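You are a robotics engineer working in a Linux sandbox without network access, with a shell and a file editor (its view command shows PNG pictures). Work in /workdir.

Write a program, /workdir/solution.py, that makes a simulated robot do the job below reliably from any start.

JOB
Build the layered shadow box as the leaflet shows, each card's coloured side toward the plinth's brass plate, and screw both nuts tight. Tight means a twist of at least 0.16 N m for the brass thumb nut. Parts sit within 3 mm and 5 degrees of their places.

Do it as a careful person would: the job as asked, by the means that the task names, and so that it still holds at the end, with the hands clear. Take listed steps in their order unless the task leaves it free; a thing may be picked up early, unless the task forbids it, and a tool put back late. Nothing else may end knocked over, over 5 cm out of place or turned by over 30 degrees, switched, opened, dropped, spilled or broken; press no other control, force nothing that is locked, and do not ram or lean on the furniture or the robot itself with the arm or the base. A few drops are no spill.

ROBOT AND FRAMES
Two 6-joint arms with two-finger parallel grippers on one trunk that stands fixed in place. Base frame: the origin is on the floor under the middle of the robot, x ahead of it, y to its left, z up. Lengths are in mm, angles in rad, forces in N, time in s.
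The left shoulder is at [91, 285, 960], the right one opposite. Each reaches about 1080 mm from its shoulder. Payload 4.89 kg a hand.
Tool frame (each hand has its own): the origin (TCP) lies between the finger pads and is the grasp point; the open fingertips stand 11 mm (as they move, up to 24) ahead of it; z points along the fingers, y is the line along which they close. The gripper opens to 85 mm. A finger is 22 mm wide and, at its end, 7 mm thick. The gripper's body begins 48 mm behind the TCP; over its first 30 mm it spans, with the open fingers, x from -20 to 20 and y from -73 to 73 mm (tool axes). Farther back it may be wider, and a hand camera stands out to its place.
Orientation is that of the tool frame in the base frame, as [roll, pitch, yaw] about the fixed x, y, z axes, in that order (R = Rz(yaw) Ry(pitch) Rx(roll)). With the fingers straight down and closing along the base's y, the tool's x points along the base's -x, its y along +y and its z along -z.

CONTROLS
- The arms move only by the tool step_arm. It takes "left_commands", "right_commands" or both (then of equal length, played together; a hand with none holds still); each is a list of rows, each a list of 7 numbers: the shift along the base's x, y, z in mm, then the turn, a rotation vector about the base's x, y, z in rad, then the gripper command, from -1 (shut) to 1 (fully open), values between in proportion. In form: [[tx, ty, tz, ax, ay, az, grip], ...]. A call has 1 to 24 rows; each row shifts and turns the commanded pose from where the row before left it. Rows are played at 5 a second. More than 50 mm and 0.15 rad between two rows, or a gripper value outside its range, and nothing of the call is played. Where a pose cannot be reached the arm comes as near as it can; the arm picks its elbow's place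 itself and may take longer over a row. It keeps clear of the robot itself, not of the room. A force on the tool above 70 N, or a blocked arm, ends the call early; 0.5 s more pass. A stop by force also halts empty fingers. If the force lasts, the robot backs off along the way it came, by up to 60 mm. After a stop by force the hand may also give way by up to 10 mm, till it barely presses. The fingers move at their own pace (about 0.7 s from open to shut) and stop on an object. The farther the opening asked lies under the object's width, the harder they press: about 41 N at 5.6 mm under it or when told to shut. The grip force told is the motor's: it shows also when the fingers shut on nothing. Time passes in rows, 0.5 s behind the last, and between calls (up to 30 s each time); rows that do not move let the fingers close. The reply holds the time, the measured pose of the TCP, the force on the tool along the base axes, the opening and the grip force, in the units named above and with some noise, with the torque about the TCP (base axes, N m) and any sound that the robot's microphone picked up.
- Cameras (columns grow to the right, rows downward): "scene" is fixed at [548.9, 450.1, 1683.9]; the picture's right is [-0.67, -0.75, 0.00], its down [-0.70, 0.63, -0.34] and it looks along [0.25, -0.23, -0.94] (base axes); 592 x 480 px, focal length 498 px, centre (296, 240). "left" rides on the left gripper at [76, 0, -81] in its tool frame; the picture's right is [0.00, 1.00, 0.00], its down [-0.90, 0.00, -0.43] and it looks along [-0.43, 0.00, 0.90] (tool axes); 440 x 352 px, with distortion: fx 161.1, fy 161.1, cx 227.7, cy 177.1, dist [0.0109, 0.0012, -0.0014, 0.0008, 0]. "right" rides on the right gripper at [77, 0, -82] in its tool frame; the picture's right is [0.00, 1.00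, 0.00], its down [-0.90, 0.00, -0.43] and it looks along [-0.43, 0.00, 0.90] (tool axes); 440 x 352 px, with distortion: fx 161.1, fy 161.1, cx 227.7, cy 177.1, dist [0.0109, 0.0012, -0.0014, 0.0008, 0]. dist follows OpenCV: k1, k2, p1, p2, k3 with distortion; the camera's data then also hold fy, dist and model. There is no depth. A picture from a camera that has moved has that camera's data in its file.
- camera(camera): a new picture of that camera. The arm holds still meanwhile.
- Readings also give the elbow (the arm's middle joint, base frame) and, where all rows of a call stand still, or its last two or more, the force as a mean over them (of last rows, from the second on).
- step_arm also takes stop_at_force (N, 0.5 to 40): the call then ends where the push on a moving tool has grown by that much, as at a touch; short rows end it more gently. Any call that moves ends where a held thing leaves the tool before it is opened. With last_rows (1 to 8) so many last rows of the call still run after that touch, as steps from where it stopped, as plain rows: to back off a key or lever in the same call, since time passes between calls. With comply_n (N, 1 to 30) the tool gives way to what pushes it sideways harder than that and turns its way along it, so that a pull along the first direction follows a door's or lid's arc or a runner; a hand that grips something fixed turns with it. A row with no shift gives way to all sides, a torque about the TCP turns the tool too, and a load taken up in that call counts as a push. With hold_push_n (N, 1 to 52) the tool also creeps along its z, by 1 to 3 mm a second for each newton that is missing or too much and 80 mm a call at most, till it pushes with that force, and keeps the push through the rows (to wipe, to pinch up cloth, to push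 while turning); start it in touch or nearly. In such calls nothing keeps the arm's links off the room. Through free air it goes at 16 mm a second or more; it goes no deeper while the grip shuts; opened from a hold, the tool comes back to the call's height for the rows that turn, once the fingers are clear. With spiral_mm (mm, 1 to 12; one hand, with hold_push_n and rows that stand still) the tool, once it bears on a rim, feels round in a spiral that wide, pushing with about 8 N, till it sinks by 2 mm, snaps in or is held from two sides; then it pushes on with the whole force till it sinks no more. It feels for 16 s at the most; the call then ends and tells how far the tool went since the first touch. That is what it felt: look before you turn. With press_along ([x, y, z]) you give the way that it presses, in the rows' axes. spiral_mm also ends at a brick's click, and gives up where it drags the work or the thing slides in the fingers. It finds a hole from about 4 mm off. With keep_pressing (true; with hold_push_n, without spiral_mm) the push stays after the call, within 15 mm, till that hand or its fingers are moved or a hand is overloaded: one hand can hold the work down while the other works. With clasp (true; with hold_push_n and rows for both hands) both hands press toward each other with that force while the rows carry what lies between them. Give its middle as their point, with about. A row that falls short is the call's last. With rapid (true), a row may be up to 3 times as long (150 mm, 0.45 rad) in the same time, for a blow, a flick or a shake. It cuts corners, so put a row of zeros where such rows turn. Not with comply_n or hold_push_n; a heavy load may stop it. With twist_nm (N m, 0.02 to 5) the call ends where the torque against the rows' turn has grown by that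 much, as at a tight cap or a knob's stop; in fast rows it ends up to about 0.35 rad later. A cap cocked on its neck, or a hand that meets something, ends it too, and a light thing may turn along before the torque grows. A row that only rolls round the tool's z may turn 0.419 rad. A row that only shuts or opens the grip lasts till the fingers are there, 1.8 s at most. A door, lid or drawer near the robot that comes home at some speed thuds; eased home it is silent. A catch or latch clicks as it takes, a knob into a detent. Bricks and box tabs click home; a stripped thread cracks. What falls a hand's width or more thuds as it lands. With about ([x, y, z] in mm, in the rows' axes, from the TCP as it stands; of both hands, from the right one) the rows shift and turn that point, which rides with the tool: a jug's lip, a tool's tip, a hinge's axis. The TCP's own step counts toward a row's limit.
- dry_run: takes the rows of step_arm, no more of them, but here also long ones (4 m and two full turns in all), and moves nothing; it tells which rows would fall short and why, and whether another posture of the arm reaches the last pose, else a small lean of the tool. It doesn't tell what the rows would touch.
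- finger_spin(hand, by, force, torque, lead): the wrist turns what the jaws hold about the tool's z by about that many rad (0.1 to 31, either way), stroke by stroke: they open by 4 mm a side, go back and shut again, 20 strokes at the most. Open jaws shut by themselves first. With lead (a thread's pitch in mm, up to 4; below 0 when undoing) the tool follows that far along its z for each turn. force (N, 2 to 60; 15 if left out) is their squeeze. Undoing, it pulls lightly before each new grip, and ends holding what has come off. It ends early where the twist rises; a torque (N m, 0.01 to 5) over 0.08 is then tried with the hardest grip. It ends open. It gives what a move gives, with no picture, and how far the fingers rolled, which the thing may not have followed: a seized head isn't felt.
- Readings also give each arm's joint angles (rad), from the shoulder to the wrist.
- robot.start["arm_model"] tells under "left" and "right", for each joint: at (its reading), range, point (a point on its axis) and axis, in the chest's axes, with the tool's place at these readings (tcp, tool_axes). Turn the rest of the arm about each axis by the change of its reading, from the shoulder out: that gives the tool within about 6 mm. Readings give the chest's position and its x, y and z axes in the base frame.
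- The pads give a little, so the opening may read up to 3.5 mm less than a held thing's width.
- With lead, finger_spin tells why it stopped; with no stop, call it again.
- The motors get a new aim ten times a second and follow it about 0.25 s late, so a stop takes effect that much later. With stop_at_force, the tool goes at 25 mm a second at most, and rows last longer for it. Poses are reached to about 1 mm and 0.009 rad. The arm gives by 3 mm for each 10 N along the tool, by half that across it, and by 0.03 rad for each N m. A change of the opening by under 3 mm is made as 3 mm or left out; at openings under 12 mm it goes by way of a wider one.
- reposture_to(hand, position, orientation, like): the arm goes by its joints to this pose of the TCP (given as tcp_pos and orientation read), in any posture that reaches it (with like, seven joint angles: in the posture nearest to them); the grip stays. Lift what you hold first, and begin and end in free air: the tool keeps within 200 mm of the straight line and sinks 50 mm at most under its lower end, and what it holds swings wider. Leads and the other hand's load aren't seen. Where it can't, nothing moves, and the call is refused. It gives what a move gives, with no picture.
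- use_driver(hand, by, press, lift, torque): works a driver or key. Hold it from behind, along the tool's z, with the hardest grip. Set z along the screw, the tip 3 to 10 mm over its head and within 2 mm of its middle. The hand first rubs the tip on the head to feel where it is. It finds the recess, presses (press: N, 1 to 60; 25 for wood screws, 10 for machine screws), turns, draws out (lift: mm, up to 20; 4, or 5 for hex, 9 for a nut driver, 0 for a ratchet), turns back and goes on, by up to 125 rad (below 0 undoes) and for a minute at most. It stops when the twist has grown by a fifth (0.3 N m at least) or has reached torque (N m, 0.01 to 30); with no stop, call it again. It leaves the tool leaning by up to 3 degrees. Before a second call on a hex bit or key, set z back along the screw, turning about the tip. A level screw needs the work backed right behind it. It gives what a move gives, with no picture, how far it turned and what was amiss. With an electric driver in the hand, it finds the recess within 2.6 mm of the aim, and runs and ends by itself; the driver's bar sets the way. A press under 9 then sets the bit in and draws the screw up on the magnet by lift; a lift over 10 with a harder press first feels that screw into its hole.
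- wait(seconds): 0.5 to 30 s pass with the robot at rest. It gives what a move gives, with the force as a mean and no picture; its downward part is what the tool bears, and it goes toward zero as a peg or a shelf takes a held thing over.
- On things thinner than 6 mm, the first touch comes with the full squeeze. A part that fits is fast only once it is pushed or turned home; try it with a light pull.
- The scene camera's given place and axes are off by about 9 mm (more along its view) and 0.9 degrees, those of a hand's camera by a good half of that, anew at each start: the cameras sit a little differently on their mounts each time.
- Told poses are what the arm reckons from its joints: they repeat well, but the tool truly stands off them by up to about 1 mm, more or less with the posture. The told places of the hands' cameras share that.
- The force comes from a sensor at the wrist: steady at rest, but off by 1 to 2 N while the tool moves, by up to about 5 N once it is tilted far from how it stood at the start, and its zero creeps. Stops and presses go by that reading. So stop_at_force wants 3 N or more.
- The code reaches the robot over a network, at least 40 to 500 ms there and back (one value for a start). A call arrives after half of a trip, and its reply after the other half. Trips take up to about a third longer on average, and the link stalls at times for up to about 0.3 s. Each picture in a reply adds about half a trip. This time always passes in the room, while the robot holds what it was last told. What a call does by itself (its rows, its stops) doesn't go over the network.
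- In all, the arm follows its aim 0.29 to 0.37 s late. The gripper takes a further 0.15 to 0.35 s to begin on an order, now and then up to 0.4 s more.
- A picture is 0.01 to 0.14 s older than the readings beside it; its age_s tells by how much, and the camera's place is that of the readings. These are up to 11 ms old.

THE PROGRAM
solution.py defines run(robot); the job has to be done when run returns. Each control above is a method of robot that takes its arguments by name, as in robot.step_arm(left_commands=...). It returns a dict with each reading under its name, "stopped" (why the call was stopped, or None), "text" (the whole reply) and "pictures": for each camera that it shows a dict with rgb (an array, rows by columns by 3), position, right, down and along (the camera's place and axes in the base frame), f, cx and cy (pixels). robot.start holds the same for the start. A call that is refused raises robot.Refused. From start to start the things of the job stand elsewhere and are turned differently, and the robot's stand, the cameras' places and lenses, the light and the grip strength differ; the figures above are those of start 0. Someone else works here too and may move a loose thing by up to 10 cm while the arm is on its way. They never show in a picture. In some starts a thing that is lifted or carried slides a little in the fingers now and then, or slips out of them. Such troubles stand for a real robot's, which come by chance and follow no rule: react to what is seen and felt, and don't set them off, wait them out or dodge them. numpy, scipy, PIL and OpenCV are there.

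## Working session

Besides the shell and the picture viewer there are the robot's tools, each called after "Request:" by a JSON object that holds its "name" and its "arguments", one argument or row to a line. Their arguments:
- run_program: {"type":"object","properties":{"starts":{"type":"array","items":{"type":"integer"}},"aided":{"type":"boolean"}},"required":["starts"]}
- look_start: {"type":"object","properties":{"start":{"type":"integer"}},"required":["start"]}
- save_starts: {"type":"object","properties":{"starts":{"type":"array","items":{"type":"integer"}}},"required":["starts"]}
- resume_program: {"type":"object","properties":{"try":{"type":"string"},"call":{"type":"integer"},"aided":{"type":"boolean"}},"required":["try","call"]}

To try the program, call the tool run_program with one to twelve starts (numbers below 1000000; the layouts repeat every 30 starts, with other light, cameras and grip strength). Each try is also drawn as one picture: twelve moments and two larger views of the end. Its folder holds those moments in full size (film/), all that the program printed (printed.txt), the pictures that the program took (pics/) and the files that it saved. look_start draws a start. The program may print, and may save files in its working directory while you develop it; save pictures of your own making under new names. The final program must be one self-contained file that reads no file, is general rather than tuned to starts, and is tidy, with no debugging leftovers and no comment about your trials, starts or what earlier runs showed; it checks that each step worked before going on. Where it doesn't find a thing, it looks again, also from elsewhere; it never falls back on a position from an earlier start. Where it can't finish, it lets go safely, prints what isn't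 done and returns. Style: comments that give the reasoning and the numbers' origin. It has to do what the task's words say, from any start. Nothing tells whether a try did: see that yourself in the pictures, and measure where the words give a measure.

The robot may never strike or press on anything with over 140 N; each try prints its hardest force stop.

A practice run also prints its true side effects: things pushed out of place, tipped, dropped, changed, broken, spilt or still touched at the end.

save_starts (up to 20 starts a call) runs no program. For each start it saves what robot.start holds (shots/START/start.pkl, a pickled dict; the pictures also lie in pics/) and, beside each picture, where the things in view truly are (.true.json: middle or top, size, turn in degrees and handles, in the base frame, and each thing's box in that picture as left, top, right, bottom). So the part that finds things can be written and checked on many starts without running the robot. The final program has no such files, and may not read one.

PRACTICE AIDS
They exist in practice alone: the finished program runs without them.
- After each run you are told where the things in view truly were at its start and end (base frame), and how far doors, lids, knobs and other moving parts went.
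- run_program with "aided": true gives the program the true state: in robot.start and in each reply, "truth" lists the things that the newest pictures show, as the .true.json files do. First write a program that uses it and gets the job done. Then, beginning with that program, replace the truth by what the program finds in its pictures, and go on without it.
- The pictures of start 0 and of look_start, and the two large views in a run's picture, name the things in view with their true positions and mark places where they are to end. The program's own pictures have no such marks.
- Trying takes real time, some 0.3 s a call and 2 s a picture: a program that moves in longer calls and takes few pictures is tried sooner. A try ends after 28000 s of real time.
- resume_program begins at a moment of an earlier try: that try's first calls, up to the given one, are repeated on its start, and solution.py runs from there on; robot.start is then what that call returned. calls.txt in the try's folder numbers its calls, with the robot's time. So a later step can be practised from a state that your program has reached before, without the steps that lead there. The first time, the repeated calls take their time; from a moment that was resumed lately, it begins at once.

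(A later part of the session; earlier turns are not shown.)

```bash
cd /workdir; sed -n 1,560p src/c_job.py
```

```text
# ------------------------------------------------------------------------------- the scene


class World:
    """What is known of the things on the table, and the latest readings."""

    def __init__(self, robot):
        self.robot = robot
        self.readings = robot.start
        self.things = []
        self.built = {}             # parts on the plinth -> their poses in the plinth's frame
        self.fence = Boxes.of()     # the room that a lost part may take up
        self.jolted = False         # whether an arm has run into something, which may be the box
        self.left, self.right = Arm(self, "left"), Arm(self, "right")

    def all(self, kind):
        return [thing for thing in self.things if thing.kind == kind]

    def one(self, kind):
        return self.all(kind)[0]

    @property
    def room_wall(self):
        return self.one("table").place[1] + ROOM_WALL if self.all("table") else np.inf

    def family(self, thing):
        """The thing with all that is built on it."""
        return [thing, *self.built] if thing.kind == "plinth" else [thing]

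    def astray(self, part):
        """Whether a wall, a card or the roof neither stands on the board nor is built in."""
        return part.kind in SLABS and part not in self.built and (
            tilt_of(part.pose) > 7 or abs(part.place[2] - self.one("board").place[2]) > 5)

    def put(self, thing, pose):
        """Note a thing's pose; what is built on the plinth goes with the plinth."""
        thing.pose = pose
        if thing.kind == "plinth":
            for part, seat in self.built.items():
                part.pose = pose @ seat

    @contextlib.contextmanager
    def supposing(self, poses):
        """Plan for a while as if these things had these poses."""
        real = {thing: thing.pose for thing in self.things}
        for thing, pose in poses.items():
            self.put(thing, pose)
        try:
            yield
        finally:
            for thing, pose in real.items():
                thing.pose = pose

    def obstacles(self, arm, *without, other_at=None):
        """All things but these, and the other arm as it is or as it will be."""
        other = (self.right if arm is self.left else self.left).boxes(other_at)
        return Boxes.join([Boxes(other.frames[0], other.half + 15), self.fence]
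                          + [thing.boxes for thing in self.things if thing not in without])


# ------------------------------------------------------------------------------- grasps

OPEN = {"wall": 38.0, "card": 20.0, "roof": 30.0, "nut": 32.0}
AJAR = {**OPEN, "card": 14.0}                                   # to let go between other parts
WIDE = {"wall": 56.0, "card": 24.0, "roof": 36.0, "nut": 32.0}      # to come from aslant
BAR = 11.0          # the bars round a card's window are 10 to 12 mm wide
LIFT = {"wall": 40.0, "card": 26.0, "roof": 30.0, "nut": 25.0}     # clears pin or holder


class Grasps:
    """One way, or an array of ways, to take a part.

    tool: the tool's pose in the part's frame as the part lies.
    hold: the part's pose in the tool's frame once the pads have squared it up.
    width: how thick the part is there, if it is not taken across its top.
    """

    def __init__(self, part, tool, hold, penalty, width=None):
        self.part, self.tool, self.hold, self.penalty = part, tool, hold, penalty
        self.by_top, self.width = width is None, width or GRIP_WIDTH[part.kind]
        self.opening = (OPEN if self.by_top else WIDE)[part.kind]

    def __getitem__(self, index):
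        return Grasps(self.part, self.tool[index], self.hold[index], self.penalty[index],
                      None if self.by_top else self.width)

    @property
    def pose(self):
        return self.part.pose @ self.tool

    @property
    def clearance(self):
        """Between the open hand and the part itself."""
        return gripper_boxes(self.opening).at(self.tool).gap(WINDOWED.get(self.part.name, self.part.solid), 3.0)

    @property
    def over(self):
        """The tool's pose in the part's frame with the fingers just clear of the part."""
        if not self.by_top:
            return self.tool @ shift(-30 * Z)
        rise = 36 if self.part.kind == "card" else 50
        if self.part.kind == "wall":
            rise = np.maximum(rise, WALL_HEIGHT + 32 - self.tool[..., 2, 3])    # the fingertips are 24 mm ahead
        return self.tool @ self.hold @ shift(0, 0, rise) @ inv(self.hold)


def top_grasps(part, use=None):
    """Grasps across the top of a wall, card or roof, or of a wall that is used as a "handle".

    The pads lie flat on both faces, so the tool may lean within the part's plane. That
    shortens the reach and keeps the forearm off the room's wall. A card also has 4 degrees
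    of play in its holder, and tipping it toward the robot adds reach.
    """
    heading, height, depths, most, offsets, tips = {
        "card": (0, CARD_HEIGHT - 6, (15,), 50, range(-45, 46, 15), (0, -3.5, 3.5)),
        "wall": (90, WALL_HEIGHT - 10, (19,), 30, (0,), (0,)),
        "handle": (90, WALL_HEIGHT - 30, (14, 20, 26, 32), 20, range(-40, 41, 10), (0,)),
        "roof": (0, CREST_TOP - 12, (11,), 20, (0,), (0,))}[use or part.kind]
    side, lean, offset, tip, depth = np.array(list(itertools.product(
        (0, 180), range(-most, most + 1, 10), offsets, tips, depths)), float).T
    tool = (turn(Z, heading + side) @ shift(offset, 0, height) @ turn(Y, lean) @ DOWN
            @ shift(0, 0, depth - fingertip(GRIP_WIDTH[part.kind])))
    return Grasps(part, turn(X, tip) @ tool, inv(tool),
                  0.12 * abs(lean) + 0.1 * abs(offset) + abs(tip))


def nut_grasps(nut, heading, lean=0.0, tip=0.0, aside=0.0, depth=6.5):
    """Grasps across a nut's head.

    The tool leans from the nut's axis about the closing line, and the closing line is tipped
    out of the head's plane, which the squeeze makes good by tipping the nut. The head's
    middle lies `depth` inside the fingertips and `aside` of the pads' middle.
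    """
    head = shift(0, 0, NUT_HEAD) @ turn(Z, heading)
    tool = turn(Y, lean) @ DOWN @ shift(-aside, 0, depth - fingertip(GRIP_WIDTH["nut"]))
    penalty = 0.05 * abs(lean) + 0.2 * abs(tip) + 0.2 * abs(aside) + 0.5 * abs(depth - 6.5)
    return Grasps(nut, head @ turn(X, tip) @ tool, inv(head @ tool), penalty + 0 * heading, GRIP_WIDTH["nut"])


def edge_grasps(part, edge, side, offset, lean, tip=0.0, aside=0.0, depth=16.0):
    """Grasps across a slab's faces at one of its edges, numbered round from the top.

    Where there is little room under the edge, the tool is tipped about it, so that one finger
    slips under it like a shovel. `offset` along the edge and `aside` between the pads are
    shares of the room that there is.
    """
    slab, (width, thickness, height) = SLABS[part.kind]
    edge, side = np.floor(edge), np.floor(side)
    along, out = np.where(edge % 2, height, width) / 2, np.where(edge % 2, width, height) / 2
    rim = (slab @ turn(Y, 90 * edge) @ shift(offset * (along - 8), 0, out)
           @ turn(Y, lean) @ turn(Z, 180 * side) @ DOWN)
    corner, tool = shift(0, np.sign(tip) * thickness / 2, 0), shift(0, 0, depth - fingertip(thickness))
    tipped = corner @ turn(X, -tip) @ inv(corner) @ shift(0, aside * (WIDE[part.kind] - thickness) / 2, 0)
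    penalty = (0.2 * abs(tip) + np.maximum(abs(tip) - 42, 0) + 0.08 * abs(lean) + 2 * abs(aside)
               + 0.6 * (16 - depth) + 5 * (edge > 0))
    return Grasps(part, rim @ tipped @ tool, inv(rim @ tool), penalty, thickness)


def rim_grasps(part):
    """Grasps all round the edges of a slab that is in free air."""
    grasps = edge_grasps(part, *np.array(list(itertools.product(
        range(4), (0, 1), np.linspace(-0.9, 0.9, 7), (-45, -20, 0, 20, 45), [0], [0], (16, 10)))).T)
    return grasps[grasps.clearance > 1]


def bar_grasps(card, bar, face, side, offset, lean, tip, depth):
    """Grasps across a bar round a card's window, from either face, with one finger in the window.

    Bar 0 is the top one, and bars -1 and 1 are those at its sides. The tool may lean along the
    bar and be tipped about it. The pads reach `depth` past the middle of the bar's thickness, and
    farther where only a corner of them gets there.
    """
    bar, face, side = np.floor([bar, face, side])
    middle = (shift(57 * bar, 0, np.where(bar, 55, 94)) @ turn(Y, 90 * bar) @ shift(offset, 0, 0)
              @ turn(X, 90 + 180 * face) @ turn(Z, 180 * side))
    tool = (shift(0, 0, -depth - 0.1 * abs(tip) - 0.06 * abs(lean)) @ turn(Y, lean) @ DOWN
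            @ shift(11 * np.clip(lean / 10, -1, 1), 0, -fingertip(BAR)))
    penalty = 19 - depth + 0.12 * abs(lean) + 0.4 * abs(tip)
    # The squeeze squares a bar this thin up only in part.
    return Grasps(card, middle @ turn(X, tip) @ tool, inv(middle @ turn(X, tip / 2) @ tool), penalty, BAR)


def search(rate, limits, dice, repeats=2):
    """The best (merit, numbers) within these limits. In a tight place the free grasps are few,
    so they are drawn at random, again and again around the best so far."""
    low, high = np.array(limits, float).T
    numbers = dice.uniform(low, high, (4000, len(low)))
    for spread in (0.12, 0.09, 0.06, 0.04, 0.03, 0.02, 0.01, 0.0):
        merit = rate(*numbers.T)
        elite = numbers[np.argsort(-merit)[:25]]
        around = np.repeat(elite, 16, axis=0)
        around += spread * (high - low) * dice.normal(size=around.shape) * (dice.random(around.shape) < 0.7)
        numbers = np.vstack([elite, np.clip(around, low, high - 1e-6)])
    best = merit.max(), elite[0]
    return max(best, search(rate, limits, dice, repeats - 1), key=first) if repeats and -6 < best[0] < 0 else best


# ------------------------------------------------------------------------------- the job

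# How high over its seat a part first meets a rod or a groove, and where it waits to be looked
# at: high enough for a part that has slid by 10 mm in the fingers.
MOUTH = {"wall": ROD_TOP - PLINTH_TOP, "card": WALL_HEIGHT, "roof": 20.0, "nut": 12.0}
HOVER = {kind: height + (9 if kind == "nut" else 16) for kind, height in MOUTH.items()}


def wall_seat(end):
    return shift(end * WALL_X, 0, PLINTH_TOP) @ turn(Z, 90 + 90 * end)


def card_seat(layer):
    return shift(0, GROOVE_PITCH * (3 - layer), PLINTH_TOP)


def nut_seat(end):
    return shift(end * ROD_X, 0, PLINTH_TOP + WALL_HEIGHT + ROOF_THICKNESS)


ROOF_SEAT = shift(0, 0, PLINTH_TOP + WALL_HEIGHT)
NUT_BITE = 6.0          # how high over the roof a nut takes the thread, whose pitch is 1 mm
TWISTS = 0.22, 0.18     # N m: the 0.16 asked for, with a large and a small reserve for the wrist's sensor
PARK = {"left": shift(500, 370, 1080) @ DOWN, "right": shift(480, -250, 1050) @ DOWN}


def both(one, other):
    """Joint merit of two stages: a fault in either outweighs any ease."""
    faults = np.minimum(one, 0) + np.minimum(other, 0)
    return np.where(faults < 0, faults, one + other)


class Job:
    def __init__(self, robot):
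        self.world = World(robot)
        self.arm, self.helper = self.world.left, self.world.right
        self.sight = Sight(self.world)
        self.seats = {}             # parts -> their poses in the plinth's frame
        self.taken_from = {}        # parts -> where they last rested
        self.turns = collections.Counter()      # nuts -> their turns on the rods
        self.baffled = collections.Counter()    # parts -> how often no grasp was found
        self.misses = []            # tool poses at which a grasp has failed
        self.dice = np.random.default_rng(0)

    @property
    def plinth(self):
        return self.world.one("plinth")

    # -- choosing

    def rate(self, stages, opening, *ignored, helper_at=None):
        """Merit of each of several ways for the left hand, given as arrays of tool poses to
        pass. It is below zero for a way that touches something or is out of reach, and the
        lower the worse, so that a search can climb out."""
        spare = np.min([self.arm.spare(poses) for poses in stages], axis=0)
        gap = np.full(len(spare), -30.0)
        fixed = self.world.obstacles(self.arm, *ignored, other_at=helper_at)
        near = np.flatnonzero(spare > -30)
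        for k in range(0, len(near), 200):
            some = near[k:k + 200]
            gap[some] = np.min([self.arm.boxes(poses[some], opening).gap(fixed, 10.0)
                                for poses in stages], axis=0)
        fault = np.minimum(gap - 1.0, 0) + 0.5 * np.minimum(spare, 0)
        ease = 30 + 2 * np.minimum(gap, 3) + 0.5 * gap + 0.35 * np.minimum(spare, 25)
        return np.where(fault < 0, fault, ease)

    def lift(self, grasps):
        """The way that frees the gripped part; one that has fallen may be deep among others."""
        part = grasps.part
        fallen = part.dropped is not None and norm(part.place - self.taken_from[part][:3, 3]) > 10
        if self.world.astray(part) or fallen and part.kind != "nut" and part not in self.world.built:
            across = (part.pose @ SLABS[part.kind][0])[:3, 1]
            return 130 * Z + 40 * across[2] * across * (1, 1, 0)    # and away from what it leans on
        return LIFT[part.kind] * ((grasps.pose @ grasps.hold)[..., :3, 2] if grasps.by_top else Z)

    def rate_taking(self, grasps):
        part, poses = grasps.part, grasps.pose
        merit = self.rate([poses, part.pose @ grasps.over, shift(self.lift(grasps)) @ poses], grasps.opening, part)
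        if part.kind != "nut":      # nothing else may be between the pads, but a rod inside a wall
            jaws = Boxes.of((-11, 11, -grasps.opening / 2, grasps.opening / 2, -20, fingertip(grasps.opening)))
            others = Boxes.join([thing.boxes for thing in self.world.things if thing not in (part, self.plinth)])
            merit = both(merit, jaws.at(poses).gap(others, 0.0))
        merit = np.where(merit > 0, np.maximum(merit - grasps.penalty, 0.01 * merit), merit)
        for miss in self.misses:
            merit[(merit > 0) & (norm((poses - miss) * (40, 40, 40, 1), axis=(1, 2)) < 16)] *= 0.6
        return merit

    def rate_fitting(self, part, holds, seat):
        over = shift(HOVER[part.kind] * Z) @ self.plinth.pose @ seat @ inv(holds)
        helper_at = (PARK["right"] if part.kind == "wall" else self.sight.post)[None]
        merit = self.rate([over], OPEN[part.kind], part, helper_at=helper_at)
        if part.kind != "card":
            return merit
        lowered = shift(0, 0, -self.room_under(over)) @ over
        return both(merit, np.minimum(self.rate([lowered], AJAR["card"], part, helper_at=helper_at), 0))

    def room_under(self, poses):
        """The fingers do not fit between two cards, so they may sink to 3 mm over the walls' tops."""
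        tips = (poses @ shift(fingertip(0) * Z))[..., 2, 3] - 11 * abs(poses[..., 2, 0])
        return tips - (self.plinth.pose @ ROOF_SEAT)[2, 3] - 3

    def choose_top_grasp(self, part, seats):
        """The best (merit, grasp, seat) for moving a wall, card or roof to one of the seats."""
        grasps = top_grasps(part)
        taking = self.rate_taking(grasps)
        options = []
        for seat in seats:
            merit = both(taking, self.rate_fitting(part, grasps.hold, seat))
            options.append((merit.max(), grasps[np.argmax(merit)], seat))
        return max(options, key=first)

    def choose_any_grasp(self, part):
        """The best (merit, grasp) for just picking up a wall, card or roof, however it lies."""
        def best(kind, *limits):
            def rate(*numbers):
                grasps = kind(part, *numbers)
                return both(self.rate_taking(grasps), 2 * (grasps.clearance - 1))

            merit, numbers = search(rate, limits, self.dice)
            return merit, kind(part, *numbers)

        # Tipped by more than 55 degrees, the pads would push the part out.
        options = [best(edge_grasps, (0, 4), (0, 2), (-1, 1), (-50, 50), (-55, 55), (-1, 1), (6, 16))]
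        if part.name in WINDOWED:
            options += [best(bar_grasps, (bar, bar + 1), (0, 2), (0, 2), (-36, 36), (-70, 70), (-20, 20), (0.4, 8))
                        for bar in (-1, 0, 1)]
        return max(options, key=first)

    def choose_nut_grasp(self, nut, rests):
        """The best (merit, grasp, rest) for moving a nut to one of the resting poses."""
        def rate_setting(holds):
            return np.array([self.rate([shift(up * Z) @ rest @ inv(holds) for up in (1, 30)], OPEN["nut"], nut)
                             for rest in rests])

        def rate(*numbers):
            grasps = nut_grasps(nut, *numbers)
            taking, setting = self.rate_taking(grasps), np.full(len(numbers[0]), -100.0)
            some = np.argsort(-taking)[:150]
            setting[some] = rate_setting(grasps.hold[some]).max(0)
            return both(taking, setting)

        merit, numbers = search(rate, ((-20, 380), (-170, 170), (-15, 15), (-6, 6), (2, 7.5)), self.dice)
        grasp = nut_grasps(nut, *numbers)
        return merit, grasp, rests[np.argmax(rate_setting(grasp.hold[None]))]

    # -- taking and setting down

    def park(self, arm):
        arm.travel(PARK[arm.hand])

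    def grip(self, arm, grasp):
        """Grip the part, after a last look at one that has been out of sight for long."""
        part = grasp.part
        arm.travel(part.pose @ grasp.over, grasp.opening)
        if not self.world.astray(part) and not self.sight.confirm(part):
            raise Trouble(f"the {part.name} is not where it was")
        arm.settle(part.pose @ grasp.over, fingertip(grasp.width) * Z)
        self.misses.append(grasp.pose)
        way = between(part.pose @ grasp.over, grasp.pose)[0]
        # A bar gives the pads so little hold that they go on until they touch what it lies on.
        touched = arm.feel(way + 3 * (grasp.width == BAR) * unit(way), 6)
        if touched and between(arm.pose, grasp.pose)[0] @ unit(way) > 2:
            raise Trouble(f"the fingers met something on their way to the {part.name}")
        arm.grip(0.0)
        # A part that the pads have to tip holds them apart until it is lifted.
        tip = norm(between(grasp.tool, inv(grasp.hold))[1])
        if not -2 < arm.opening - grasp.width < 2 + 0.35 * tip:
            raise Trouble(f"the fingers closed to {arm.opening:.1f} mm on the {part.name}")
        self.misses.pop()
        arm.load, arm.hold = part, grasp.hold
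        proper = part.kind == "nut" or grasp.by_top and not self.world.astray(part)
        arm.first_hold = grasp.hold if proper else None

    def take(self, grasp):
        arm, part = self.arm, grasp.part
        self.grip(arm, grasp)
        lift = self.lift(grasp)
        self.taken_from[part], part.dropped = part.pose, None
        if arm.play(arm.rows(lift, step=10.0) + arm.rows(), stop_at_force=25):
            raise Trouble(f"the {part.name} is caught on something")

    def hover(self, seat):
        """Bring the load over its seat, and correct by what the cameras show of both."""
        arm = self.arm

        def goal():
            return shift(HOVER[arm.load.kind] * Z) @ self.plinth.pose @ seat @ inv(arm.hold)

        for look in range(4):
            arm.travel(goal())
            if not self.sight.check_load() and look == 0:
                self.sight.find_again(self.plinth, self.plinth.pose)
                continue
            way, spin = between(arm.pose, goal())
            if norm(way * (1, 1, 0.25)) < 3 and norm(spin) < 1.5:
                arm.settle(goal(), arm.hold[:3, 3])
                return
        raise Trouble(f"the {arm.load.name} does not come to rest over its place")

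    def off_seat(self, part, seat):
        """The way from the seat to the part."""
        return part.place - (self.plinth.pose @ seat)[:3, 3]

    def lower(self, seat, height, force, speed=25.0):
        """Lower the load to this height over its seat, or until it touches.

        The joints' play lets the tool stray by 2 mm as it starts to sink. So it is steered
        back between short steps, down to where the load meets its rod or its grooves.
        """
        arm, load = self.arm, self.arm.load
        for _ in range(6):
            off = self.off_seat(load, seat)
            if off[2] > MOUTH[load.kind] + 1 and arm.feel(-off * (1, 1, 0) - 4 * Z, force, speed):
                return
        arm.feel((height - self.off_seat(load, seat)[2]) * Z, force, speed)

    def thread(self, seat, height, enough, force, speed):
        """Lower the load down its rod to this height over its seat. If it stops short of
        `enough`, press lightly and circle until its hole finds the rod."""
        arm, load = self.arm, self.arm.load
        for _ in range(4):
            self.lower(seat, height, force, speed)
            if self.off_seat(load, seat)[2] < enough:
                # The circling may have dragged the plinth along.
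                self.world.put(self.plinth, shift(self.off_seat(load, seat) * (1, 1, 0)) @ self.plinth.pose)
                return
            arm.play(arm.rows() * 3, hold_push_n=6, spiral_mm=4 if load.kind == "wall" else 3,
                     press_along=[0, 0, -1])
        raise Trouble(f"the {load.name} does not go onto its rod")

    def thread_roof(self, seat):
        """Lower the roof down both rods. Pressed on a rod's tip it would swing round in the pads,
        so it only taps, in rings whose spacing is about the holes' play of 1.25 mm."""
        arm, roof = self.arm, self.arm.load
        taps = [(0, 0)] + [(1.35 * ring, 60 * k / ring) for ring in (1, 2) for k in range(6 * ring)]
        for yaw, (radius, heading) in [*zip([0] * 19, taps), *itertools.product((0.8, -0.8), taps[:7])]:
            aim = seat @ turn(Z, heading) @ shift(radius * X) @ turn(Z, yaw - heading)
            # Not quite down: landing flat on both walls gives a hard knock.
            height = min(self.off_seat(roof, seat)[2] + 9, HOVER["roof"])
            arm.follow([shift(height * Z) @ self.plinth.pose @ aim @ inv(arm.hold)], step=5.0)
            self.lower(aim, 3.0, 3, 4.0)
            if self.off_seat(roof, seat)[2] < 13:
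                self.world.put(self.plinth, self.plinth.pose @ aim @ inv(seat))
                return
        raise Trouble("the roof does not go onto its rods")

    def back_off(self, distance=35.0):
        """Draw the hand away: straight up, or by the way that leaves more room."""
        arm, pose = self.arm, self.arm.pose
        behind, home = -pose[:3, 2], unit((Posture(1, pose[None]).shoulder - pose[:3, 3]) * (1, 1, 0))
        ways = distance * unit(np.array([Z] if arm.load else [Z, Z + behind, behind, Z + 0.4 * home]))
        fixed = self.world.obstacles(arm, arm.load)
        merit = []
        for way in ways:
            poses = sweep(pose, shift(way) @ pose, 5.0)[1:]
            room = np.minimum(arm.boxes(poses).gap(fixed, 3.0), arm.spare(poses) + 3)
            merit.append(room.mean() - 0.1 * len(merit))
        arm.follow([shift(ways[np.argmax(merit)]) @ pose], step=15.0)

    def press_home(self, part):
        """Push the part down with the shut fingertips, and feel whether it is in its seat.
        A wall is pushed beside its rod. No part is let go more than 20 mm over its seat."""
        arm, grasps, seat = self.arm, top_grasps(part), self.seats[part]
        self.world.built[part], part.pose = seat, self.plinth.pose @ seat
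        top = carry(part.pose, {"wall": (-3, 22, WALL_HEIGHT), "card": (0, 0, CARD_HEIGHT),
                                "roof": (0, 0, CREST_TOP)}[part.kind])
        poses = np.array([frame(top, pose[:3, 2], pose[:3, 0]) for pose in grasps.pose])
        corners = shift(11 * np.sign(poses[:, 2, 0].round(1)), 0, -fingertip(0))    # the lower one touches
        poses = poses @ corners
        best = np.argmax(self.rate([shift(up * Z) @ poses for up in (8, 28)], 12.0, part) - 3 * grasps.penalty)
        arm.travel(shift(28 * Z) @ poses[best], 0.0)
        arm.feel(-34 * Z, 7, speed=8.0)
        height = (arm.pose @ inv(corners[best]))[2, 3] - top[2]
        if abs(height) > 2.5:
            del self.world.built[part]
            part.pose = shift(max(height, 0) * Z) @ part.pose
        self.back_off()
        return part in self.world.built

    # -- mishaps

    def attempt(self, step, part):
        """Do a step with a part until it works; after a mishap get clear and find the part again."""
        guesses = None
        for _ in range(10):
            try:
                if guesses is not None:
                    self.recover(part, guesses)
                    guesses = None
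                return step(part)
            except Slipped as trouble:
                print(f"Looking for it, because {trouble}.")
                guesses = self.landings(part)
            except Trouble as trouble:
                print(f"Trying again, because {trouble}.")
                guesses = [part.pose] if guesses is None else guesses
        raise GiveUp(f"ten attempts with the {part.name} have failed")

    def landings(self, part):
        """Where a part may be that has just slipped: back where it was, or in its seat. Of the
        parts that fall from elsewhere, only a nut stays about as it comes down."""
        seats = [self.plinth.pose @ self.seats[part]] if part in self.seats else []
        near = [pose for pose in [self.taken_from[part], *seats] if norm((pose[:3, 3] - part.place)[:2]) < 15
                and part.place[2] - pose[2, 3] < HOVER[part.kind] + 20]
        part.pose = part.dropped = shift((self.world.one("board").place[2] - part.place[2]) * Z) @ part.pose
        return near or [part.pose] * (part.kind == "nut")

    def at_seat(self, part):
        return (part in self.seats and tilt_of(part.pose) < 7
                and norm(self.off_seat(part, self.seats[part]) * (1, 1, 0.2)) < 4)

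    def recover(self, part, guesses):
        arm, world = self.arm, self.world
        if arm.load or self.helper.load:
            self.back_off(15.0)
            return
        arm.grip(max(arm.opening, AJAR[part.kind]))
        self.back_off()
        if part in world.built or world.jolted:
            world.jolted = False
            self.sight.find_again(self.plinth, self.plinth.pose)
        if part in world.built:
            return
        part.pose = guesses[-1] if guesses else part.pose
        if not (self.at_seat(part) and part.kind != "nut"
                and np.isfinite(self.sight.height_over_seat(part, self.seats[part]))):
            world.built.pop(part, None)
            self.park(self.helper)
            self.sight.find_again(part, *guesses)
        if self.at_seat(part) and part.kind != "nut":
            self.press_home(part)

    # -- changing the hold

    def meeting(self, giver, taker, grasps, least):
        """The giver's pose and one of these grasps for passing the load over the front of the
        board, with the hands at least so far apart, or None if there is no room for that."""
        world, dice, part = self.world, self.dice, giver.load
        fingers = gripper_boxes(grasps.opening)
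        apart = np.flatnonzero(fingers.at(grasps.tool).gap(fingers.at(inv(giver.hold)), 60.0) > least)
        if not len(apart):
            return None
        grasps = grasps[dice.choice(apart, 20000)]
        poses = world.one("board").pose @ shift(dice.uniform((-140, -190, 170), (-60, 0, 290), (20000, 3)))
        poses[:, :3, :3] = Rotation.from_quat(dice.normal(size=(20000, 4))).as_matrix()
        poses = poses @ shift(-part.middle)
        giving = poses @ inv(giver.hold)
        stages = {giver: (giving, giving @ shift(-40 * Z)), taker: (poses @ grasps.tool, poses @ grasps.over)}
        merit = np.min([arm.spare(stage) for arm in stages for stage in stages[arm]], axis=0)
        merit = np.where(merit > 8, merit.clip(0, 30) - grasps.penalty
                         - 8 * sum(stages[arm][0][:, 2, 2] for arm in stages), -np.inf)
        best = np.argsort(-merit)[:300]
        things = self.sight.blinds(part)
        taking = [taker.boxes(stage[best], grasps.opening) for stage in stages[taker]]
        free = (np.isfinite(merit[best]) & np.all([boxes.gap(things) > 20 for boxes in taking], axis=0)
                & (giver.laden(giving[best], grasps.opening).gap(world.obstacles(giver, part)) > 25)
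                & (taking[0].gap(giver.boxes(giving[best]), 60.0) > least - 1))
        if not free.any():
            return None
        choice = dice.choice(best[free][:3])
        return giving[choice], grasps[choice]
```

```bash
cd /workdir; sed -n 560,1011p src/c_job.py
```

```text
        return giving[choice], grasps[choice]

    def hand_over(self, giver, taker, wanted):
        """Pass the load to the other hand, by one of the wanted grasps or else by any."""
        part = giver.load
        self.park(taker)
        # The robot keeps its hands about 40 mm apart; their boxes' corners may be nearer.
        plans = (self.meeting(giver, taker, grasps, least)
                 for least in (45, 40, 35, 29) for grasps in (wanted, rim_grasps(part)))
        plan = next(filter(None, plans), None)
        if plan is None:
            raise Trouble(f"there is no room to pass the {part.name} from hand to hand")
        giving, grasp = plan
        giver.travel(giving)
        try:
            self.grip(taker, grasp)
        except Trouble:
            taker.grip(grasp.opening)
            taker.follow([part.pose @ grasp.over], step=15.0)
            raise
        giver.release(grasp.opening)
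        giver.follow([giver.pose @ shift(-40 * Z)], step=15.0)

    def show(self, part):
        """Hold the part's front toward the right arm, and let its camera measure the hold."""
        arm = self.arm
        self.park(self.helper)
        yaw, height = np.array(list(itertools.product(range(0, 360, 20), (290, 330)))).T
        poses = self.world.one("board").pose @ shift(-100, -40, height) @ turn(Z, yaw) @ DOWN
        free = (arm.laden(poses, arm.opening).gap(self.world.obstacles(arm, part)) > 12) & (arm.spare(poses) > 8)
        facing = (poses @ arm.hold @ SLABS[part.kind][0])[:, :3, 1] @ (0.6, 0.8, 0)
        arm.travel(poses[np.argmax(3 * free + facing - height / 400)])
        self.sight.measure_hold()
        self.park(self.helper)

    def fitting_grasps(self, part):
        grasps = top_grasps(part)
        return grasps[self.rate_fitting(part, grasps.hold, self.seats[part]) > 0]

    def helping_grasps(self, part):
        """Grasps for the right hand that leave room for the left one at the part's top."""
        grasps = rim_grasps(part)
        fingers = gripper_boxes(grasps.opening)
        left = fingers.at(self.fitting_grasps(part).tool)
        return grasps[np.array([left.gap(fingers.at(tool), 60.0).max() > 50 for tool in grasps.tool])]

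    def regrasp(self, part):
        """Measure a makeshift hold. If the part cannot be fitted by it, the right hand takes the
        part, and the left one takes it back by its top."""
        arm, helper = self.arm, self.helper
        for _ in range(5):
            if helper.load:
                self.hand_over(helper, arm, self.fitting_grasps(part))
            self.show(part)
            # The pads lie flat on the part's faces, which tells more than the pictures do.
            tool, top = inv(arm.hold), top_grasps(part).tool[0]
            flat = 1 - abs(top[:3, 1].round())
            hold = inv(frame(*(flat * tool[:3, k] for k in (3, 2, 0))))
            lower = ((top - tool) @ shift(fingertip(0) * Z))[2, 3]
            if (max(map(norm, between(hold, arm.hold))) < 8 and tilt_of(tool) > 120 and lower < 16
                    and self.rate_fitting(part, hold[None], self.seats[part])[0] > 0):
                arm.hold = arm.first_hold = hold
                return
            self.hand_over(arm, helper, self.helping_grasps(part))
        raise Trouble(f"the {part.name} is still not held by its top")

    # -- walls, cards and roof

    def fit(self, part):
        """Take a wall, a card or the roof to its seat."""
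        arm = self.arm
        if part in self.world.built:        # it has slipped right into its seat
            return
        if not (arm.load or self.helper.load):
            seats = [self.seats[part]] + [self.seats[part] @ turn(Z, 180)] * (part.kind == "roof")
            merit, grasp, self.seats[part] = self.choose_top_grasp(part, seats)
            if merit < 0:
                self.park(self.helper)
                merit, grasp = self.choose_any_grasp(part)
            # The hand's boxes have up to 6 mm of air, which is used once new looks show no other way.
            if merit < -min(1 + 2.5 * self.baffled[part], 6):
                self.baffled[part] += 1
                self.sight.find_again(part)     # something else may have passed for it
                raise Trouble(f"the fingers cannot get at the {part.name}")
            self.take(grasp)
        if not arm.load or arm.first_hold is None:
            self.regrasp(part)
        seat = self.seats[part]
        self.hover(seat)
        if part.kind == "wall":
            # One that stops lower than 20 mm has slid in the fingers or stands on its dowels,
            # and drops home when it is let go.
            self.thread(seat, 1.0, 20.0, 8, 25.0)
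        elif part.kind == "roof":
            self.thread_roof(seat)
        else:
            self.lower_card(seat)
        arm.release(AJAR[part.kind])
        part.pose = self.plinth.pose @ seat
        self.back_off()
        # Close to the camera, things look up to 2 mm higher than they are.
        if self.sight.height_over_seat(part, seat) > 2 and not self.press_home(part):
            raise Trouble(f"the {part.name} does not sit in its place")

    def lower_card(self, seat):
        """Lower the card as far as the fingers may go; it slides the last bit down its grooves."""
        arm, over = self.arm, self.arm.pose
        room = self.room_under(over)
        self.lower(seat, self.off_seat(arm.load, seat)[2] - room, 6)
        if over[2, 3] - arm.pose[2, 3] < room - 1.5:
            arm.follow([over], step=10.0)
            raise Trouble(f"the {arm.load.name} does not go into its grooves")

    # -- the plinth

    def within_reach(self, pose, reserve):
        """Whether all that is left can be fitted to a plinth in this pose, with this reserve."""
        parts = [part for part in self.seats if part not in self.world.built and part.kind != "nut"
                 and self.rate_taking(top_grasps(part)).max() > 0]
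        with self.world.supposing({self.plinth: shift(reserve * X) @ pose}):
            return all(self.choose_top_grasp(part, [self.seats[part]])[0] > 0 for part in parts)

    def better_plinth_pose(self):
        """Where the plinth should stand, or None if it stands well enough.

        It has to face roughly toward or away from the robot, for the right hand to see the
        cards go in, and the grooves at its back must be within reach.
        """
        board = self.world.one("board").pose
        now = inv(board) @ self.plinth.pose
        askew = (yaw_of(now) + 90 + 180) % 360 - 180
        if min(abs(askew), 180 - abs(askew)) < 25 and self.within_reach(self.plinth.pose, 3):
            return None
        for x in np.arange(min(now[0, 3], 80), -40, -5):
            pose = board @ shift(x, 0, 0) @ turn(Z, -90 if abs(askew) < 120 else 90)
            if self.within_reach(pose, 14):     # a dragged plinth lags and springs back by up to 10 mm
                return pose
        raise GiveUp("there is no place for the plinth within reach")

    def plinth_way(self, goal):
        """Plinth poses to the goal: slide to where there is most room, turn, slide on."""
        start, world = self.plinth.pose, self.world
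        fixed = Boxes.join([thing.boxes for thing in world.things if thing not in world.built
                            and thing.kind in ("holder", "pin", "card", "wall", "leaflet")])
        ways = []
        for x, y in itertools.product(range(-36, 25, 6), (-6, 0, 6)):
            arrive, leave = start.copy(), shift(x, y, 0) @ goal
            arrive[:3, 3] = leave[:3, 3]
            stops = [start, arrive, leave, goal] if norm(between(start, goal)[1]) > 10 else [start, goal]
            way = np.concatenate([sweep(a, b, 25.0)[1:] for a, b in zip(stops, stops[1:])])
            boxes = SOLIDS["plinth"].at(way)
            # Nudging the loose roof does no harm, as it is looked for again before it is taken.
            room = boxes.gap(fixed, 6.0).min() + 0.3 * boxes.gap(world.one("roof").boxes, 4.0).min()
            ways.append((room - 0.01 * np.hypot(x, y), way))
        return max(ways, key=first)[1]

    def drag_plinth(self, wall):
        """Slide the plinth to a better place; the wall on its rod and pegs is the handle.

        The plinth clings to the board and would rather tip than slide. So the wall is gripped
        low down and at its far end, which the hand then holds down.
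        """
        arm = self.arm
        for _ in range(6):
            goal = self.better_plinth_pose()
            if goal is None:
                return
            way = self.plinth_way(goal) @ self.world.built[wall]
            grasps = top_grasps(wall, "handle")
            grasps = grasps[grasps.clearance > 2]
            reach = np.min([arm.spare(pose @ grasps.tool) for pose in way], axis=0)
            merit = both(self.rate_taking(grasps), np.minimum(reach, 25))
            if merit.max() < 0:
                break
            leverage = (way[-1] @ grasps.tool)[:, :3, 3] @ (X - Z)
            self.grip(arm, grasps[np.argmax(np.where(merit > 0, merit + leverage, -np.inf))])
            poses = [arm.pose, *(way @ inv(arm.hold))]
            rows = [row for a, b in zip(poses, poses[1:]) for row in arm.rows(*between(a, b), 6.0, 3.0)]
            arm.play(rows + arm.rows() * 2, stop_at_force=30)
            dragged = arm.pose @ arm.hold @ inv(self.world.built[wall])
            self.world.put(self.plinth, shift(*dragged[:2, 3], goal[2, 3]) @ turn(Z, yaw_of(dragged)))
            arm.release(OPEN["wall"])
            self.back_off(75.0)
            self.sight.find_again(self.plinth, self.plinth.pose)
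        if self.better_plinth_pose() is not None:
            raise GiveUp("the plinth cannot be brought within reach")

    # -- the nuts

    def spin_grasp(self, nut):
        """The best (merit, grasp) along the nut's axis, as turning it needs."""
        grasps = nut_grasps(nut, np.arange(0.0, 360, 10))
        merit = self.rate_taking(grasps) - Posture(1, grasps.pose).roll / 90
        return merit.max(), grasps[np.argmax(merit)]

    def free_spot(self, nut):
        """An open place on the board from which the nut is easy to take."""
        board = self.world.one("board")
        grid = np.array([(x, y) for x in range(-140, 1, 20) for y in range(-220, 221, 20)])
        spots = np.array([board.pose @ shift(x, y, 0) for x, y in grid])
        fixed = self.world.obstacles(self.arm, nut, board, self.world.one("table"))
        room = Boxes.of((-12, 12, -12, 12, 0, 120)).at(spots).gap(fixed, 70.0)
        reach = self.arm.spare(shift(30 * Z) @ spots @ DOWN)
        merit = room + 2 * np.minimum(room, 35) + np.minimum(reach, 40) - 0.1 * norm(grid - (-110, 0), axis=1)
        return spots[np.argmax(merit)]

    def plan_staging(self, nut):
        """The best (merit, grasp, rest) for moving a nut to the open, upright if possible.

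        If the fingers can only get at its underside, it is first laid on its side, with its
        top toward the robot or sideways, so that the next grasp can stand it up. Where there
        is no room for that either, it is moved as it lies.
        """
        spot, spins = self.free_spot(nut), turn(Z, np.arange(0, 360, 20))
        choices = [spins[::3]]
        if tilt_of(nut.pose) > 60:
            # The pads stand out past a nut on its side, so it is let go 3 mm over the board.
            choices += [shift(15 * Z) @ turn(Z, heading) @ turn(Y, -90) @ spins @ shift(-NUT_HEAD * Z)
                        for heading in (0, 80, -80)]
        if tilt_of(nut.pose) > 8 and norm(nut.place - spot[:3, 3]) > 40:
            lying = shift(-nut.place) @ nut.pose
            choices.append(spins[::3] @ shift(-carry(lying, OUTLINES["nut"].point)[:, 2].min() * Z) @ lying)
        for stances in choices:
            plan = self.choose_nut_grasp(nut, spot @ stances)
            if plan[0] > 0:
                break
        return plan

    def rate_raking(self, nut, opening, poses, ways):
        """Down and along, the hand feels its way, so a fault counts less there than at the start."""
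        start = self.rate([shift(30 * Z) @ poses], opening, nut)
        felt = self.rate([shift(share * ways) @ poses for share in (0, 0.5, 1)], opening, nut)
        return both(4 * np.minimum(start, 0), felt)

    def plan_hooking(self, nut, homeward):
        """The best (merit, opening, tool pose, way) for drawing a nut 45 mm toward the open with
        one finger of the wide open hand, which reaches farther than a grasp does."""
        def stages(side, *numbers):
            aside = np.sign(side) * (85 - OPEN["nut"]) / 2
            pose = nut_grasps(nut, *numbers).pose @ shift(0, aside, fingertip(OPEN["nut"]) - fingertip(85))
            return pose, 45 * unit((pose @ shift(0, aside, 0) - pose)[..., :3, 3] * (1, 1, 0))

        def rate(*numbers):
            poses, ways = stages(*numbers)
            return both(self.rate_raking(nut, 85.0, poses, ways), 30 * (unit(ways) @ homeward - 0.5))

        merit, numbers = search(rate, ((-1, 1), (-20, 380), (-80, 80), (-20, 20), (-6, 6), (1.5, 7.5)), self.dice)
        return merit, 85.0, *stages(*numbers)

    def plan_sweeping(self, nut, homeward):
        """The same with the shut fingers, which fit into the lane between the box and the holders.
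        Their lowest edge goes down behind the nut's head."""
        head, fixed = carry(nut.pose, NUT_HEAD * Z), self.sight.blinds(nut)

        def stages(behind, under, veer, length, heading, lean, roll):
            pose = turn(Z, heading) @ turn(Y, lean) @ turn(Z, roll) @ DOWN
            lowest = fingertip(0) * Z - (11, 7.5, 0) * np.clip(8 * pose[..., 2, :3], -1, 1)
            edge = frame(head, Z, homeward) @ turn(Z, veer) @ shift(-behind, 0, -under)
            way = (edge @ shift(behind - 12 + length, 0, 0) - edge)[..., :3, 3]
            return shift(edge[..., :3, 3]) @ pose @ shift(-lowest), way

        def rate(*numbers):
            poses, ways = stages(*numbers)
            moves = numbers[3][:, None] * unit(ways)
            # The head's radius is 12 mm; its box is square and has 2 mm to spare on average.
            lane = np.min([fixed.distance(head + 3 * Z + share * moves) for share in (0.3, 0.6, 1)], axis=0) - 12
            clear = gripper_boxes(0.0).at(poses).gap(nut.boxes, 0.0) + 2
            return both(both(self.rate_raking(nut, 0.0, poses, ways), np.minimum(lane, clear)), moves @ homeward)

        limits = (13, 30), (1, 5), (-35, 35), (25, 60), (-20, 380), (0, 65), (-20, 380)
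        merit, numbers = search(rate, limits, self.dice)
        return merit, 0.0, *stages(*numbers)

    def rake(self, nut):
        """Draw a nut that cannot be grasped where it lies toward the open."""
        arm, homeward = self.arm, unit((self.free_spot(nut)[:3, 3] - nut.place) * (1, 1, 0))
        plan = self.plan_hooking(nut, homeward)
        merit, opening, pose, way = plan if plan[0] > 0 else max(plan, self.plan_sweeping(nut, homeward), key=first)
        if merit < -4:      # the hand's boxes have about that much air in their corners
            raise Trouble("the fingers cannot get at the nut")
        over = shift(30 * Z) @ pose
        arm.travel(over, opening)
        arm.settle(over)
        arm.feel(between(arm.pose, pose)[0], 4, speed=10.0)
        down = arm.pose
        arm.feel(way, 6, speed=15.0)
        guess = shift(between(down, arm.pose)[0]) @ nut.pose
        arm.follow([down, over], step=10.0)     # back as it came: it may be under the roof's overhang
        self.sight.find_again(nut, guess)

    def stage_nut(self, nut, grasp, rest):
        """Move a nut that lies askew or in a tight place to the open."""
        arm = self.arm
        try:
            self.take(grasp)
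            arm.travel(shift(25 * Z) @ rest @ inv(grasp.hold))
        finally:
            if arm.load:        # even if it has not got there: this hold is no good for anything else
                arm.feel(min(rest[2, 3] + 1 - nut.place[2], 0) * Z, 4, speed=15.0)
                arm.release(OPEN["nut"] + 4)
        nut.pose = rest
        self.back_off()
        self.sight.find_again(nut, rest)

    def rescue_nut(self, nut):
        """Fetch a nut that can be taken now but that the finished box would shut in.
        A grasp with a few mm of room all round has a merit of about 80."""
        finished = {part: self.plinth.pose @ seat for part, seat in self.seats.items() if part.kind != "nut"}
        with self.world.supposing(finished):
            later = self.plan_staging(nut)[0]
        if later < 80:
            merit, grasp, rest = self.plan_staging(nut)
            if merit > max(later + 4, 70):
                self.stage_nut(nut, grasp, rest)

    def rescue_nuts(self):
        for nut in self.world.all("nut"):
            try:
                self.attempt(self.rescue_nut, nut)
            except GiveUp:
                if self.arm.load:
                    raise
                self.world.things.remove(nut)       # it is looked for again when less is in the way

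    def spin(self, nut, direction):
        """Turn the nut on its rod of pitch 1 until the robot tells why it stopped, and return
        that. One call makes about three turns."""
        for _ in range(5):
            # Turns past the thread's end mean that the pads slip on the knurl, so less is asked.
            twist = float(np.interp(self.turns[nut] - NUT_BITE, (1, 7), TWISTS))
            options = {"force": 15, "torque": twist} if direction > 0 else {"force": 30}
            reply = self.world.robot.finger_spin(hand="left", by=31 * direction, lead=direction, **options)
            self.turns[nut] += direction * abs(reply["fingers rolled"]) / (2 * np.pi)
            stopped = self.arm.take(reply)
            if stopped:
                break
        return str(stopped)

    def put_on_rod(self, nut):
        arm = self.arm
        if arm.load is None:
            for _ in range(6):
                merit, grasp = self.spin_grasp(nut)
                if merit > 35 and tilt_of(nut.pose) < 8:        # 35 leaves about 2 mm of room
                    break
                merit, grasp, rest = self.plan_staging(nut)
                if merit < 0:
                    self.rake(nut)
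                else:
                    self.stage_nut(nut, grasp, rest)
            else:
                raise Trouble("the nut does not come to stand upright")
            self.take(grasp)
        # The nut is round, so the tool may come to the rod with any roll.
        seat = inv(self.plinth.pose) @ shift((self.plinth.pose @ self.seats[nut])[:3, 3])
        self.seats[nut] = seat @ inv(frame(np.zeros(3), Z, (inv(arm.hold) @ inv(DOWN))[:3, 0]))
        self.hover(self.seats[nut])
        self.thread(self.seats[nut], 3.5, NUT_BITE + 2.5, 3, 6.0)
        self.turns[nut] = 0.0

    def fit_nut(self, nut):
        arm = self.arm
        if arm.load is None and self.at_seat(nut):      # an earlier attempt has left it on its rod
            nut.pose = shift(max(NUT_BITE - self.turns[nut], 0) * Z) @ self.plinth.pose @ self.seats[nut]
            self.grip(arm, self.spin_grasp(nut)[1])
        else:
            self.put_on_rod(nut)
        arm.load = None
        stopped = self.spin(nut, 1)
        arm.asked = OPEN["nut"]
        if "torque asked for" not in stopped or arm.opening < GRIP_WIDTH["nut"]:
            raise Trouble("the nut has not come tight")
        if self.turns[nut] < NUT_BITE - 1.5:
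            self.spin(nut, -1)
            arm.grip(0.0)
            arm.load = nut
            raise Trouble("the nut jammed before it was down")
        self.world.built[nut], nut.pose = self.seats[nut], self.plinth.pose @ self.seats[nut]
        self.back_off()

    # -- all of it

    def build(self):
        world, sight = self.world, self.sight
        self.park(self.helper)
        sight.survey()
        shoulder = Posture(1, DOWN[None]).shoulder
        ends = sorted((1, -1), key=lambda e: norm((self.plinth.pose @ wall_seat(e))[:3, 3] - shoulder))
        walls = sorted(world.all("wall"), key=lambda wall: wall.place[0])
        cards = sorted(world.all("card"), key=lambda card: LAYERS.index(card.name))
        self.seats = {**{wall: wall_seat(end) for wall, end in zip(walls, ends)},
                      **{card: card_seat(layer) for layer, card in enumerate(cards)},
                      world.one("roof"): ROOF_SEAT}
        self.rescue_nuts()
        self.attempt(self.fit, walls[0])
        self.attempt(self.drag_plinth, walls[0])
        self.attempt(self.fit, walls[1])
        sight.calibrate_right([sight.watch()])
        for card in cards:
            self.attempt(self.fit, card)
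        self.park(self.helper)
        sight.find_nuts([], 12)
        self.rescue_nuts()
        self.attempt(self.fit, world.one("roof"))
        self.park(self.helper)
        sight.find_nuts([], 12)
        for nut, end in zip(world.all("nut"), ends):
            self.seats[nut] = nut_seat(end)
            self.attempt(self.fit_nut, nut)
        if len(world.all("nut")) < 2:
            raise GiveUp("a nut is nowhere to be seen")

    def bring_back(self, arm):
        """Bring the load over where it came from, or else low over a free place on the board."""
        part, back = arm.load, self.taken_from[arm.load]
        if arm.first_hold is not None and tilt_of(back) < 7:
            goal = shift(LIFT[part.kind] * Z) @ back @ inv(arm.hold)
        else:
            x, y, yaw = np.array(list(itertools.product(
                range(-130, 1, 30), range(-200, 201, 40), range(0, 360, 30)))).T
            height = 20 + max(carry(arm.hold, OUTLINES[part.name].point)[:, 2].max(), fingertip(0))
            poses = self.world.one("board").pose @ shift(x, y, height) @ turn(Z, yaw) @ DOWN
            room = arm.laden(poses, OPEN[part.kind]).gap(self.world.obstacles(arm, part, self.world.one("board")))
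            goal = poses[np.argmax(np.minimum(room, arm.spare(poses)))]
        arm.travel(goal)

    def withdraw(self):
        """Set down what a hand still holds, and take both hands clear of the work."""
        for arm in sorted((self.helper, self.arm), key=lambda arm: arm.load is not None):
            with contextlib.suppress(Trouble):
                if arm.load:
                    self.bring_back(arm)
            with contextlib.suppress(Trouble):
                if arm.load:
                    arm.feel(-300 * Z, 4)
                    arm.release(OPEN[arm.load.kind])
                    arm.follow([arm.pose @ shift(-30 * Z)], step=15.0)
            with contextlib.suppress(Trouble):
                self.park(arm)


def run(robot):
    job = Job(robot)
    try:
        job.build()
    except Exception as reason:     # whatever has gone wrong, the hands have to let go safely
        left = collections.Counter(("wall", "wall", *LAYERS, "roof", "nut", "nut"))
        left.subtract(part.name for part in job.world.built)
        print(f"Stopped, because {reason}. Not fitted: {', '.join(left.elements())}.")
    else:
        print("The shadow box is built and both nuts are tight.")
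    job.withdraw()
```

```bash
cd /workdir; grep -n "def \|^class " src/b_sight.py; sed -n '/def hunt/,/def find_nuts/p' src/b_sight.py | head -220; cat dev/jolt.py; cat runs/047_start450/printed.txt | head -40
```

```text
33:def aim(eye, target, up, above=15):
40:def distinct(poses, middle, cell=15):
46:def half_turns(thing):
51:def swung(tool, pose):
57:class Sight:
60:    def __init__(self, world):
68:    def look(self, hand="left"):
74:    def look_from(self, pose, hand="left"):
79:    def look_at(self, points, blinds, nearest, earlier, fronts=None, hand="left"):
104:    def look_closely(self, thing, earlier=()):
115:    def blinds(self, *without):
120:    def overlap(self, thing, poses):
126:    def agreement(self, things, views):
139:    def support(self, things, views):
144:    def rater(self, thing, views, thinning=1):
149:    def rough_poses(self, thing, views):
173:        def rate(poses, _):
190:    def match(self, thing, views, poses):
216:    def on_leaflet(self, thing, poses):
220:    def turn_right_way(self, part, views):
236:    def set_level(self, thing, views):
248:    def yellow(self, nut):
255:    def brass_around(self, nut, views, pose):
258:    def brass_spots(self, nut, views):
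273:    def match_nut(self, nut, views, poses):
275:        def rest(near, stances, slack):
279:            def rate(poses, _=None):
298:    def scanning(self, thing, views, radius, nearest, fronts=None):
318:    def hunt(self, thing, views, guesses=(), patience=12):
336:    def find_nuts(self, views, patience):
347:    def find_board(self, view):
356:        def rate(poses, reach):
372:    def balance(self, views):
379:    def adjust(self, views, things, reaches):
390:    def calibrate(self):
411:    def sort_cards(self, views):
421:    def face_plinth(self, views):
441:    def survey(self):
469:    def post(self):
475:    def watch(self):
480:    def calibrate_right(self, views):
493:    def views_of(self, part):
497:    def landmarks(self, thing):
501:    def refit(self, part, views, slack, starts, reaches=(3, 2, 1.5, 1.5)):
516:        def restore(poses):
520:        def verdict():
538:    def rivals(self, thing, views):
555:    def still_there(self, thing, views):
562:    def confirm(self, thing):
574:    def find_again(self, thing, *guesses):
600:    def measure_hold(self):
624:    def check_load(self):
644:    def height_over_seat(self, part, seat):
656:class Fallen:
659:    def __init__(self, sight, part):
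665:    def take_stock(self, views):
677:    def unexplained(self, views):
685:    def odds(self, poses, play=8.0):
693:    def rater(self, views, thinning):
696:        def rate(poses, reach):
702:    def toppled_poses(self, count):
716:    def framed_poses(self, views):
731:    def candidates(self, views):
742:    def sharpest(self, views, poses):
754:    def likelihood(self):
757:    def match(self, views, rivals):
769:    def find(self, views):
778:    def hunt(self, views):
    def hunt(self, thing, views, guesses=(), patience=12):
        """Search these pictures, and then more of them, for a nut or for a thing that stands
        upright. Returns whether it is found."""
        last, views, close = thing.pose, list(views), []
        # A large part that is lost may stick up anywhere, so the hand keeps its distance.
        scan = self.scanning(thing, views, np.inf, 220 if thing.kind == "nut" else 320)
        for left in range(patience, -1, -1):
            if len(views) > 1 and self.match(thing, views[-14:], np.array(
                    [*guesses, *self.rough_poses(thing, views[-14:])])):
                close = self.look_closely(thing, close)
                if close and self.match(thing, close, thing.pose[None]):
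                    return True
                views += close
            self.world.put(thing, last)
            if left:
                next(scan)
        return False

    def find_nuts(self, views, patience):
    def hunt(self, views):
        """Returns whether the part is found. It may show little from any one side, so pictures from
        all round alternate with close ones of the best match."""
        part, sight, across = self.part, self.sight, (self.lost @ self.slab)[:3, 1]
        part.pose, views, rivals = self.lost, list(views), []
        scan = sight.scanning(part, views, 170, 270, (across, -across, 0.6 * Z))
        for attempt in range(5):
            for _ in range(2 if attempt else 4):
                next(scan)
            if not attempt:
                self.take_stock(views)
            rivals = self.match(views, rivals)
            looked_at, close = part.pose, sight.look_closely(part, views[-4:])
            views += close
            rivals = self.match(views, rivals)
            # The longer the best match stands up to new pictures, the less support it needs.
            sure = self.likelihood() * sight.support([part], self.unexplained(close))
            if norm(carry(part.pose - looked_at, part.middle)) < 30 and sure > BEYOND_DOUBT - 0.05 * attempt:
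                return True
        return False


# ---- development only: the last nut of try 036_start450, from the true places
def run(robot):
    job = Job(robot); w, sight = job.world, job.sight
    B = shift(790, 255, 749); P = shift(855, 255, 749) @ turn(Z, -90)
    w.things = [Thing('board','board',B),Thing('table','table',B@shift(0,0,-9)),Thing('leaflet','leaflet',B@shift(188.5,0,-9)@turn(Y,-60))]
    w.things += [Thing('holder','holder',B@shift(x,y,0)@turn(Z,90)) for x,y in HOLDERS]+[Thing('pin','pin',B@shift(x,y,0)) for x,y in PINS]
    w.things.append(Thing('plinth','plinth',P))
    for n,k,s in [('wall','wall',wall_seat(1)),('wall','wall',wall_seat(-1)),('roof','roof',ROOF_SEAT),('nut','nut',nut_seat(-1))]+[(n,'card',card_seat(i)) for i,n in enumerate(LAYERS)]:
        t=Thing(n,k,P@s); w.things.append(t); w.built[t]=s
    nut=Thing('nut','nut',shift(823,366,749)); w.things.append(nut)
    job.arm.follow([shift(90*Z)@job.arm.pose]); views = [sight.look_from(aim(carry(B, eye), carry(B, target), up)) for eye, target, up in (ROUND[0], ROUND[2], ROUND[4])]
    sight.calibrate_right(views)
    if PUSH:
        def poses(x): return shift(x,366,758)@turn(Z,-3)@turn(Y,-52)@turn(Z,-88)@DOWN@shift(-fingertip(0)*Z)
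        job.arm.travel(poses(790), 0.0); job.arm.feel((PUSH-790-17)*X, 10); job.arm.feel(-30*X, 10); job.back_off()
        sight.find_again(nut, shift(PUSH,366,749)); print('nut', nut.place, tilt_of(nut.pose))
    _f = sight.find_again
    def f(t, *g): _f(t, *g); print('found', t.name, t.place, round(tilt_of(t.pose)))
    sight.find_again = f
    job.seats[nut] = nut_seat(1)
    def spin(*a): raise GiveUp('on the rod')
    job.spin = spin
    _r = job.rake; n = [0]
    def r(nut):
        n[0] += 1
        if n[0] > 7: raise GiveUp('seven rakes')
        _r(nut)
    job.rake = r
    w.jolted = True; nut.pose = shift(760,340,749); job.taken_from[nut] = nut.pose; job.recover(nut, [nut.pose]); print(yaw_of(job.plinth.pose))
    try: job.attempt(job.fit_nut, nut)
    except (GiveUp, Trouble) as e: print(e)
PUSH = 0
np.set_printoptions(precision=1, suppress=True)
found plinth [855. 255. 749.] 0
found nut [729.5 339.7 761. ] 90
-89.99999999999999
Trying again, because the left arm was stopped in row 10 (left hand): the force on the tool passed its limit at 88 N (the readings are from after the stop); the commanded pose is now the measured one.
found plinth [855. 255. 749.] 0
found nut [695.2 288.9 749. ] 0
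Trying again, because the fingers met something on their way to the nut.
Trying again, because the left arm was stopped in row 3 (left hand): the held thing left the tool; the commanded pose is now the measured one.
found plinth [855. 255. 749.] 0
found nut [695.9 288.1 749. ] 0
Trying again, because the fingers met something on their way to the nut.
found nut [702.3 292.9 749. ] 0
Trying again, because the fingers met something on their way to the nut.
found nut [702.1 292.8 749. ] 0
Trying again, because the fingers met something on their way to the nut.
found nut [700.1 295.3 749. ] 0
Trying again, because the fingers met something on their way to the nut.
found nut [702.2 289.8 749. ] 0
Trying again, because the fingers met something on their way to the nut.
found nut [707.1 284.4 758.7] 71
Trying again, because the fingers met something on their way to the nut.
found nut [706.5 285.7 752.1] 32
Trying again, because the left arm was stopped in row 3 (left hand): the force on the tool passed its limit at 102 N (the readings are from after the stop); the commanded pose is now the measured one.
ten attempts with the nut have failed
```

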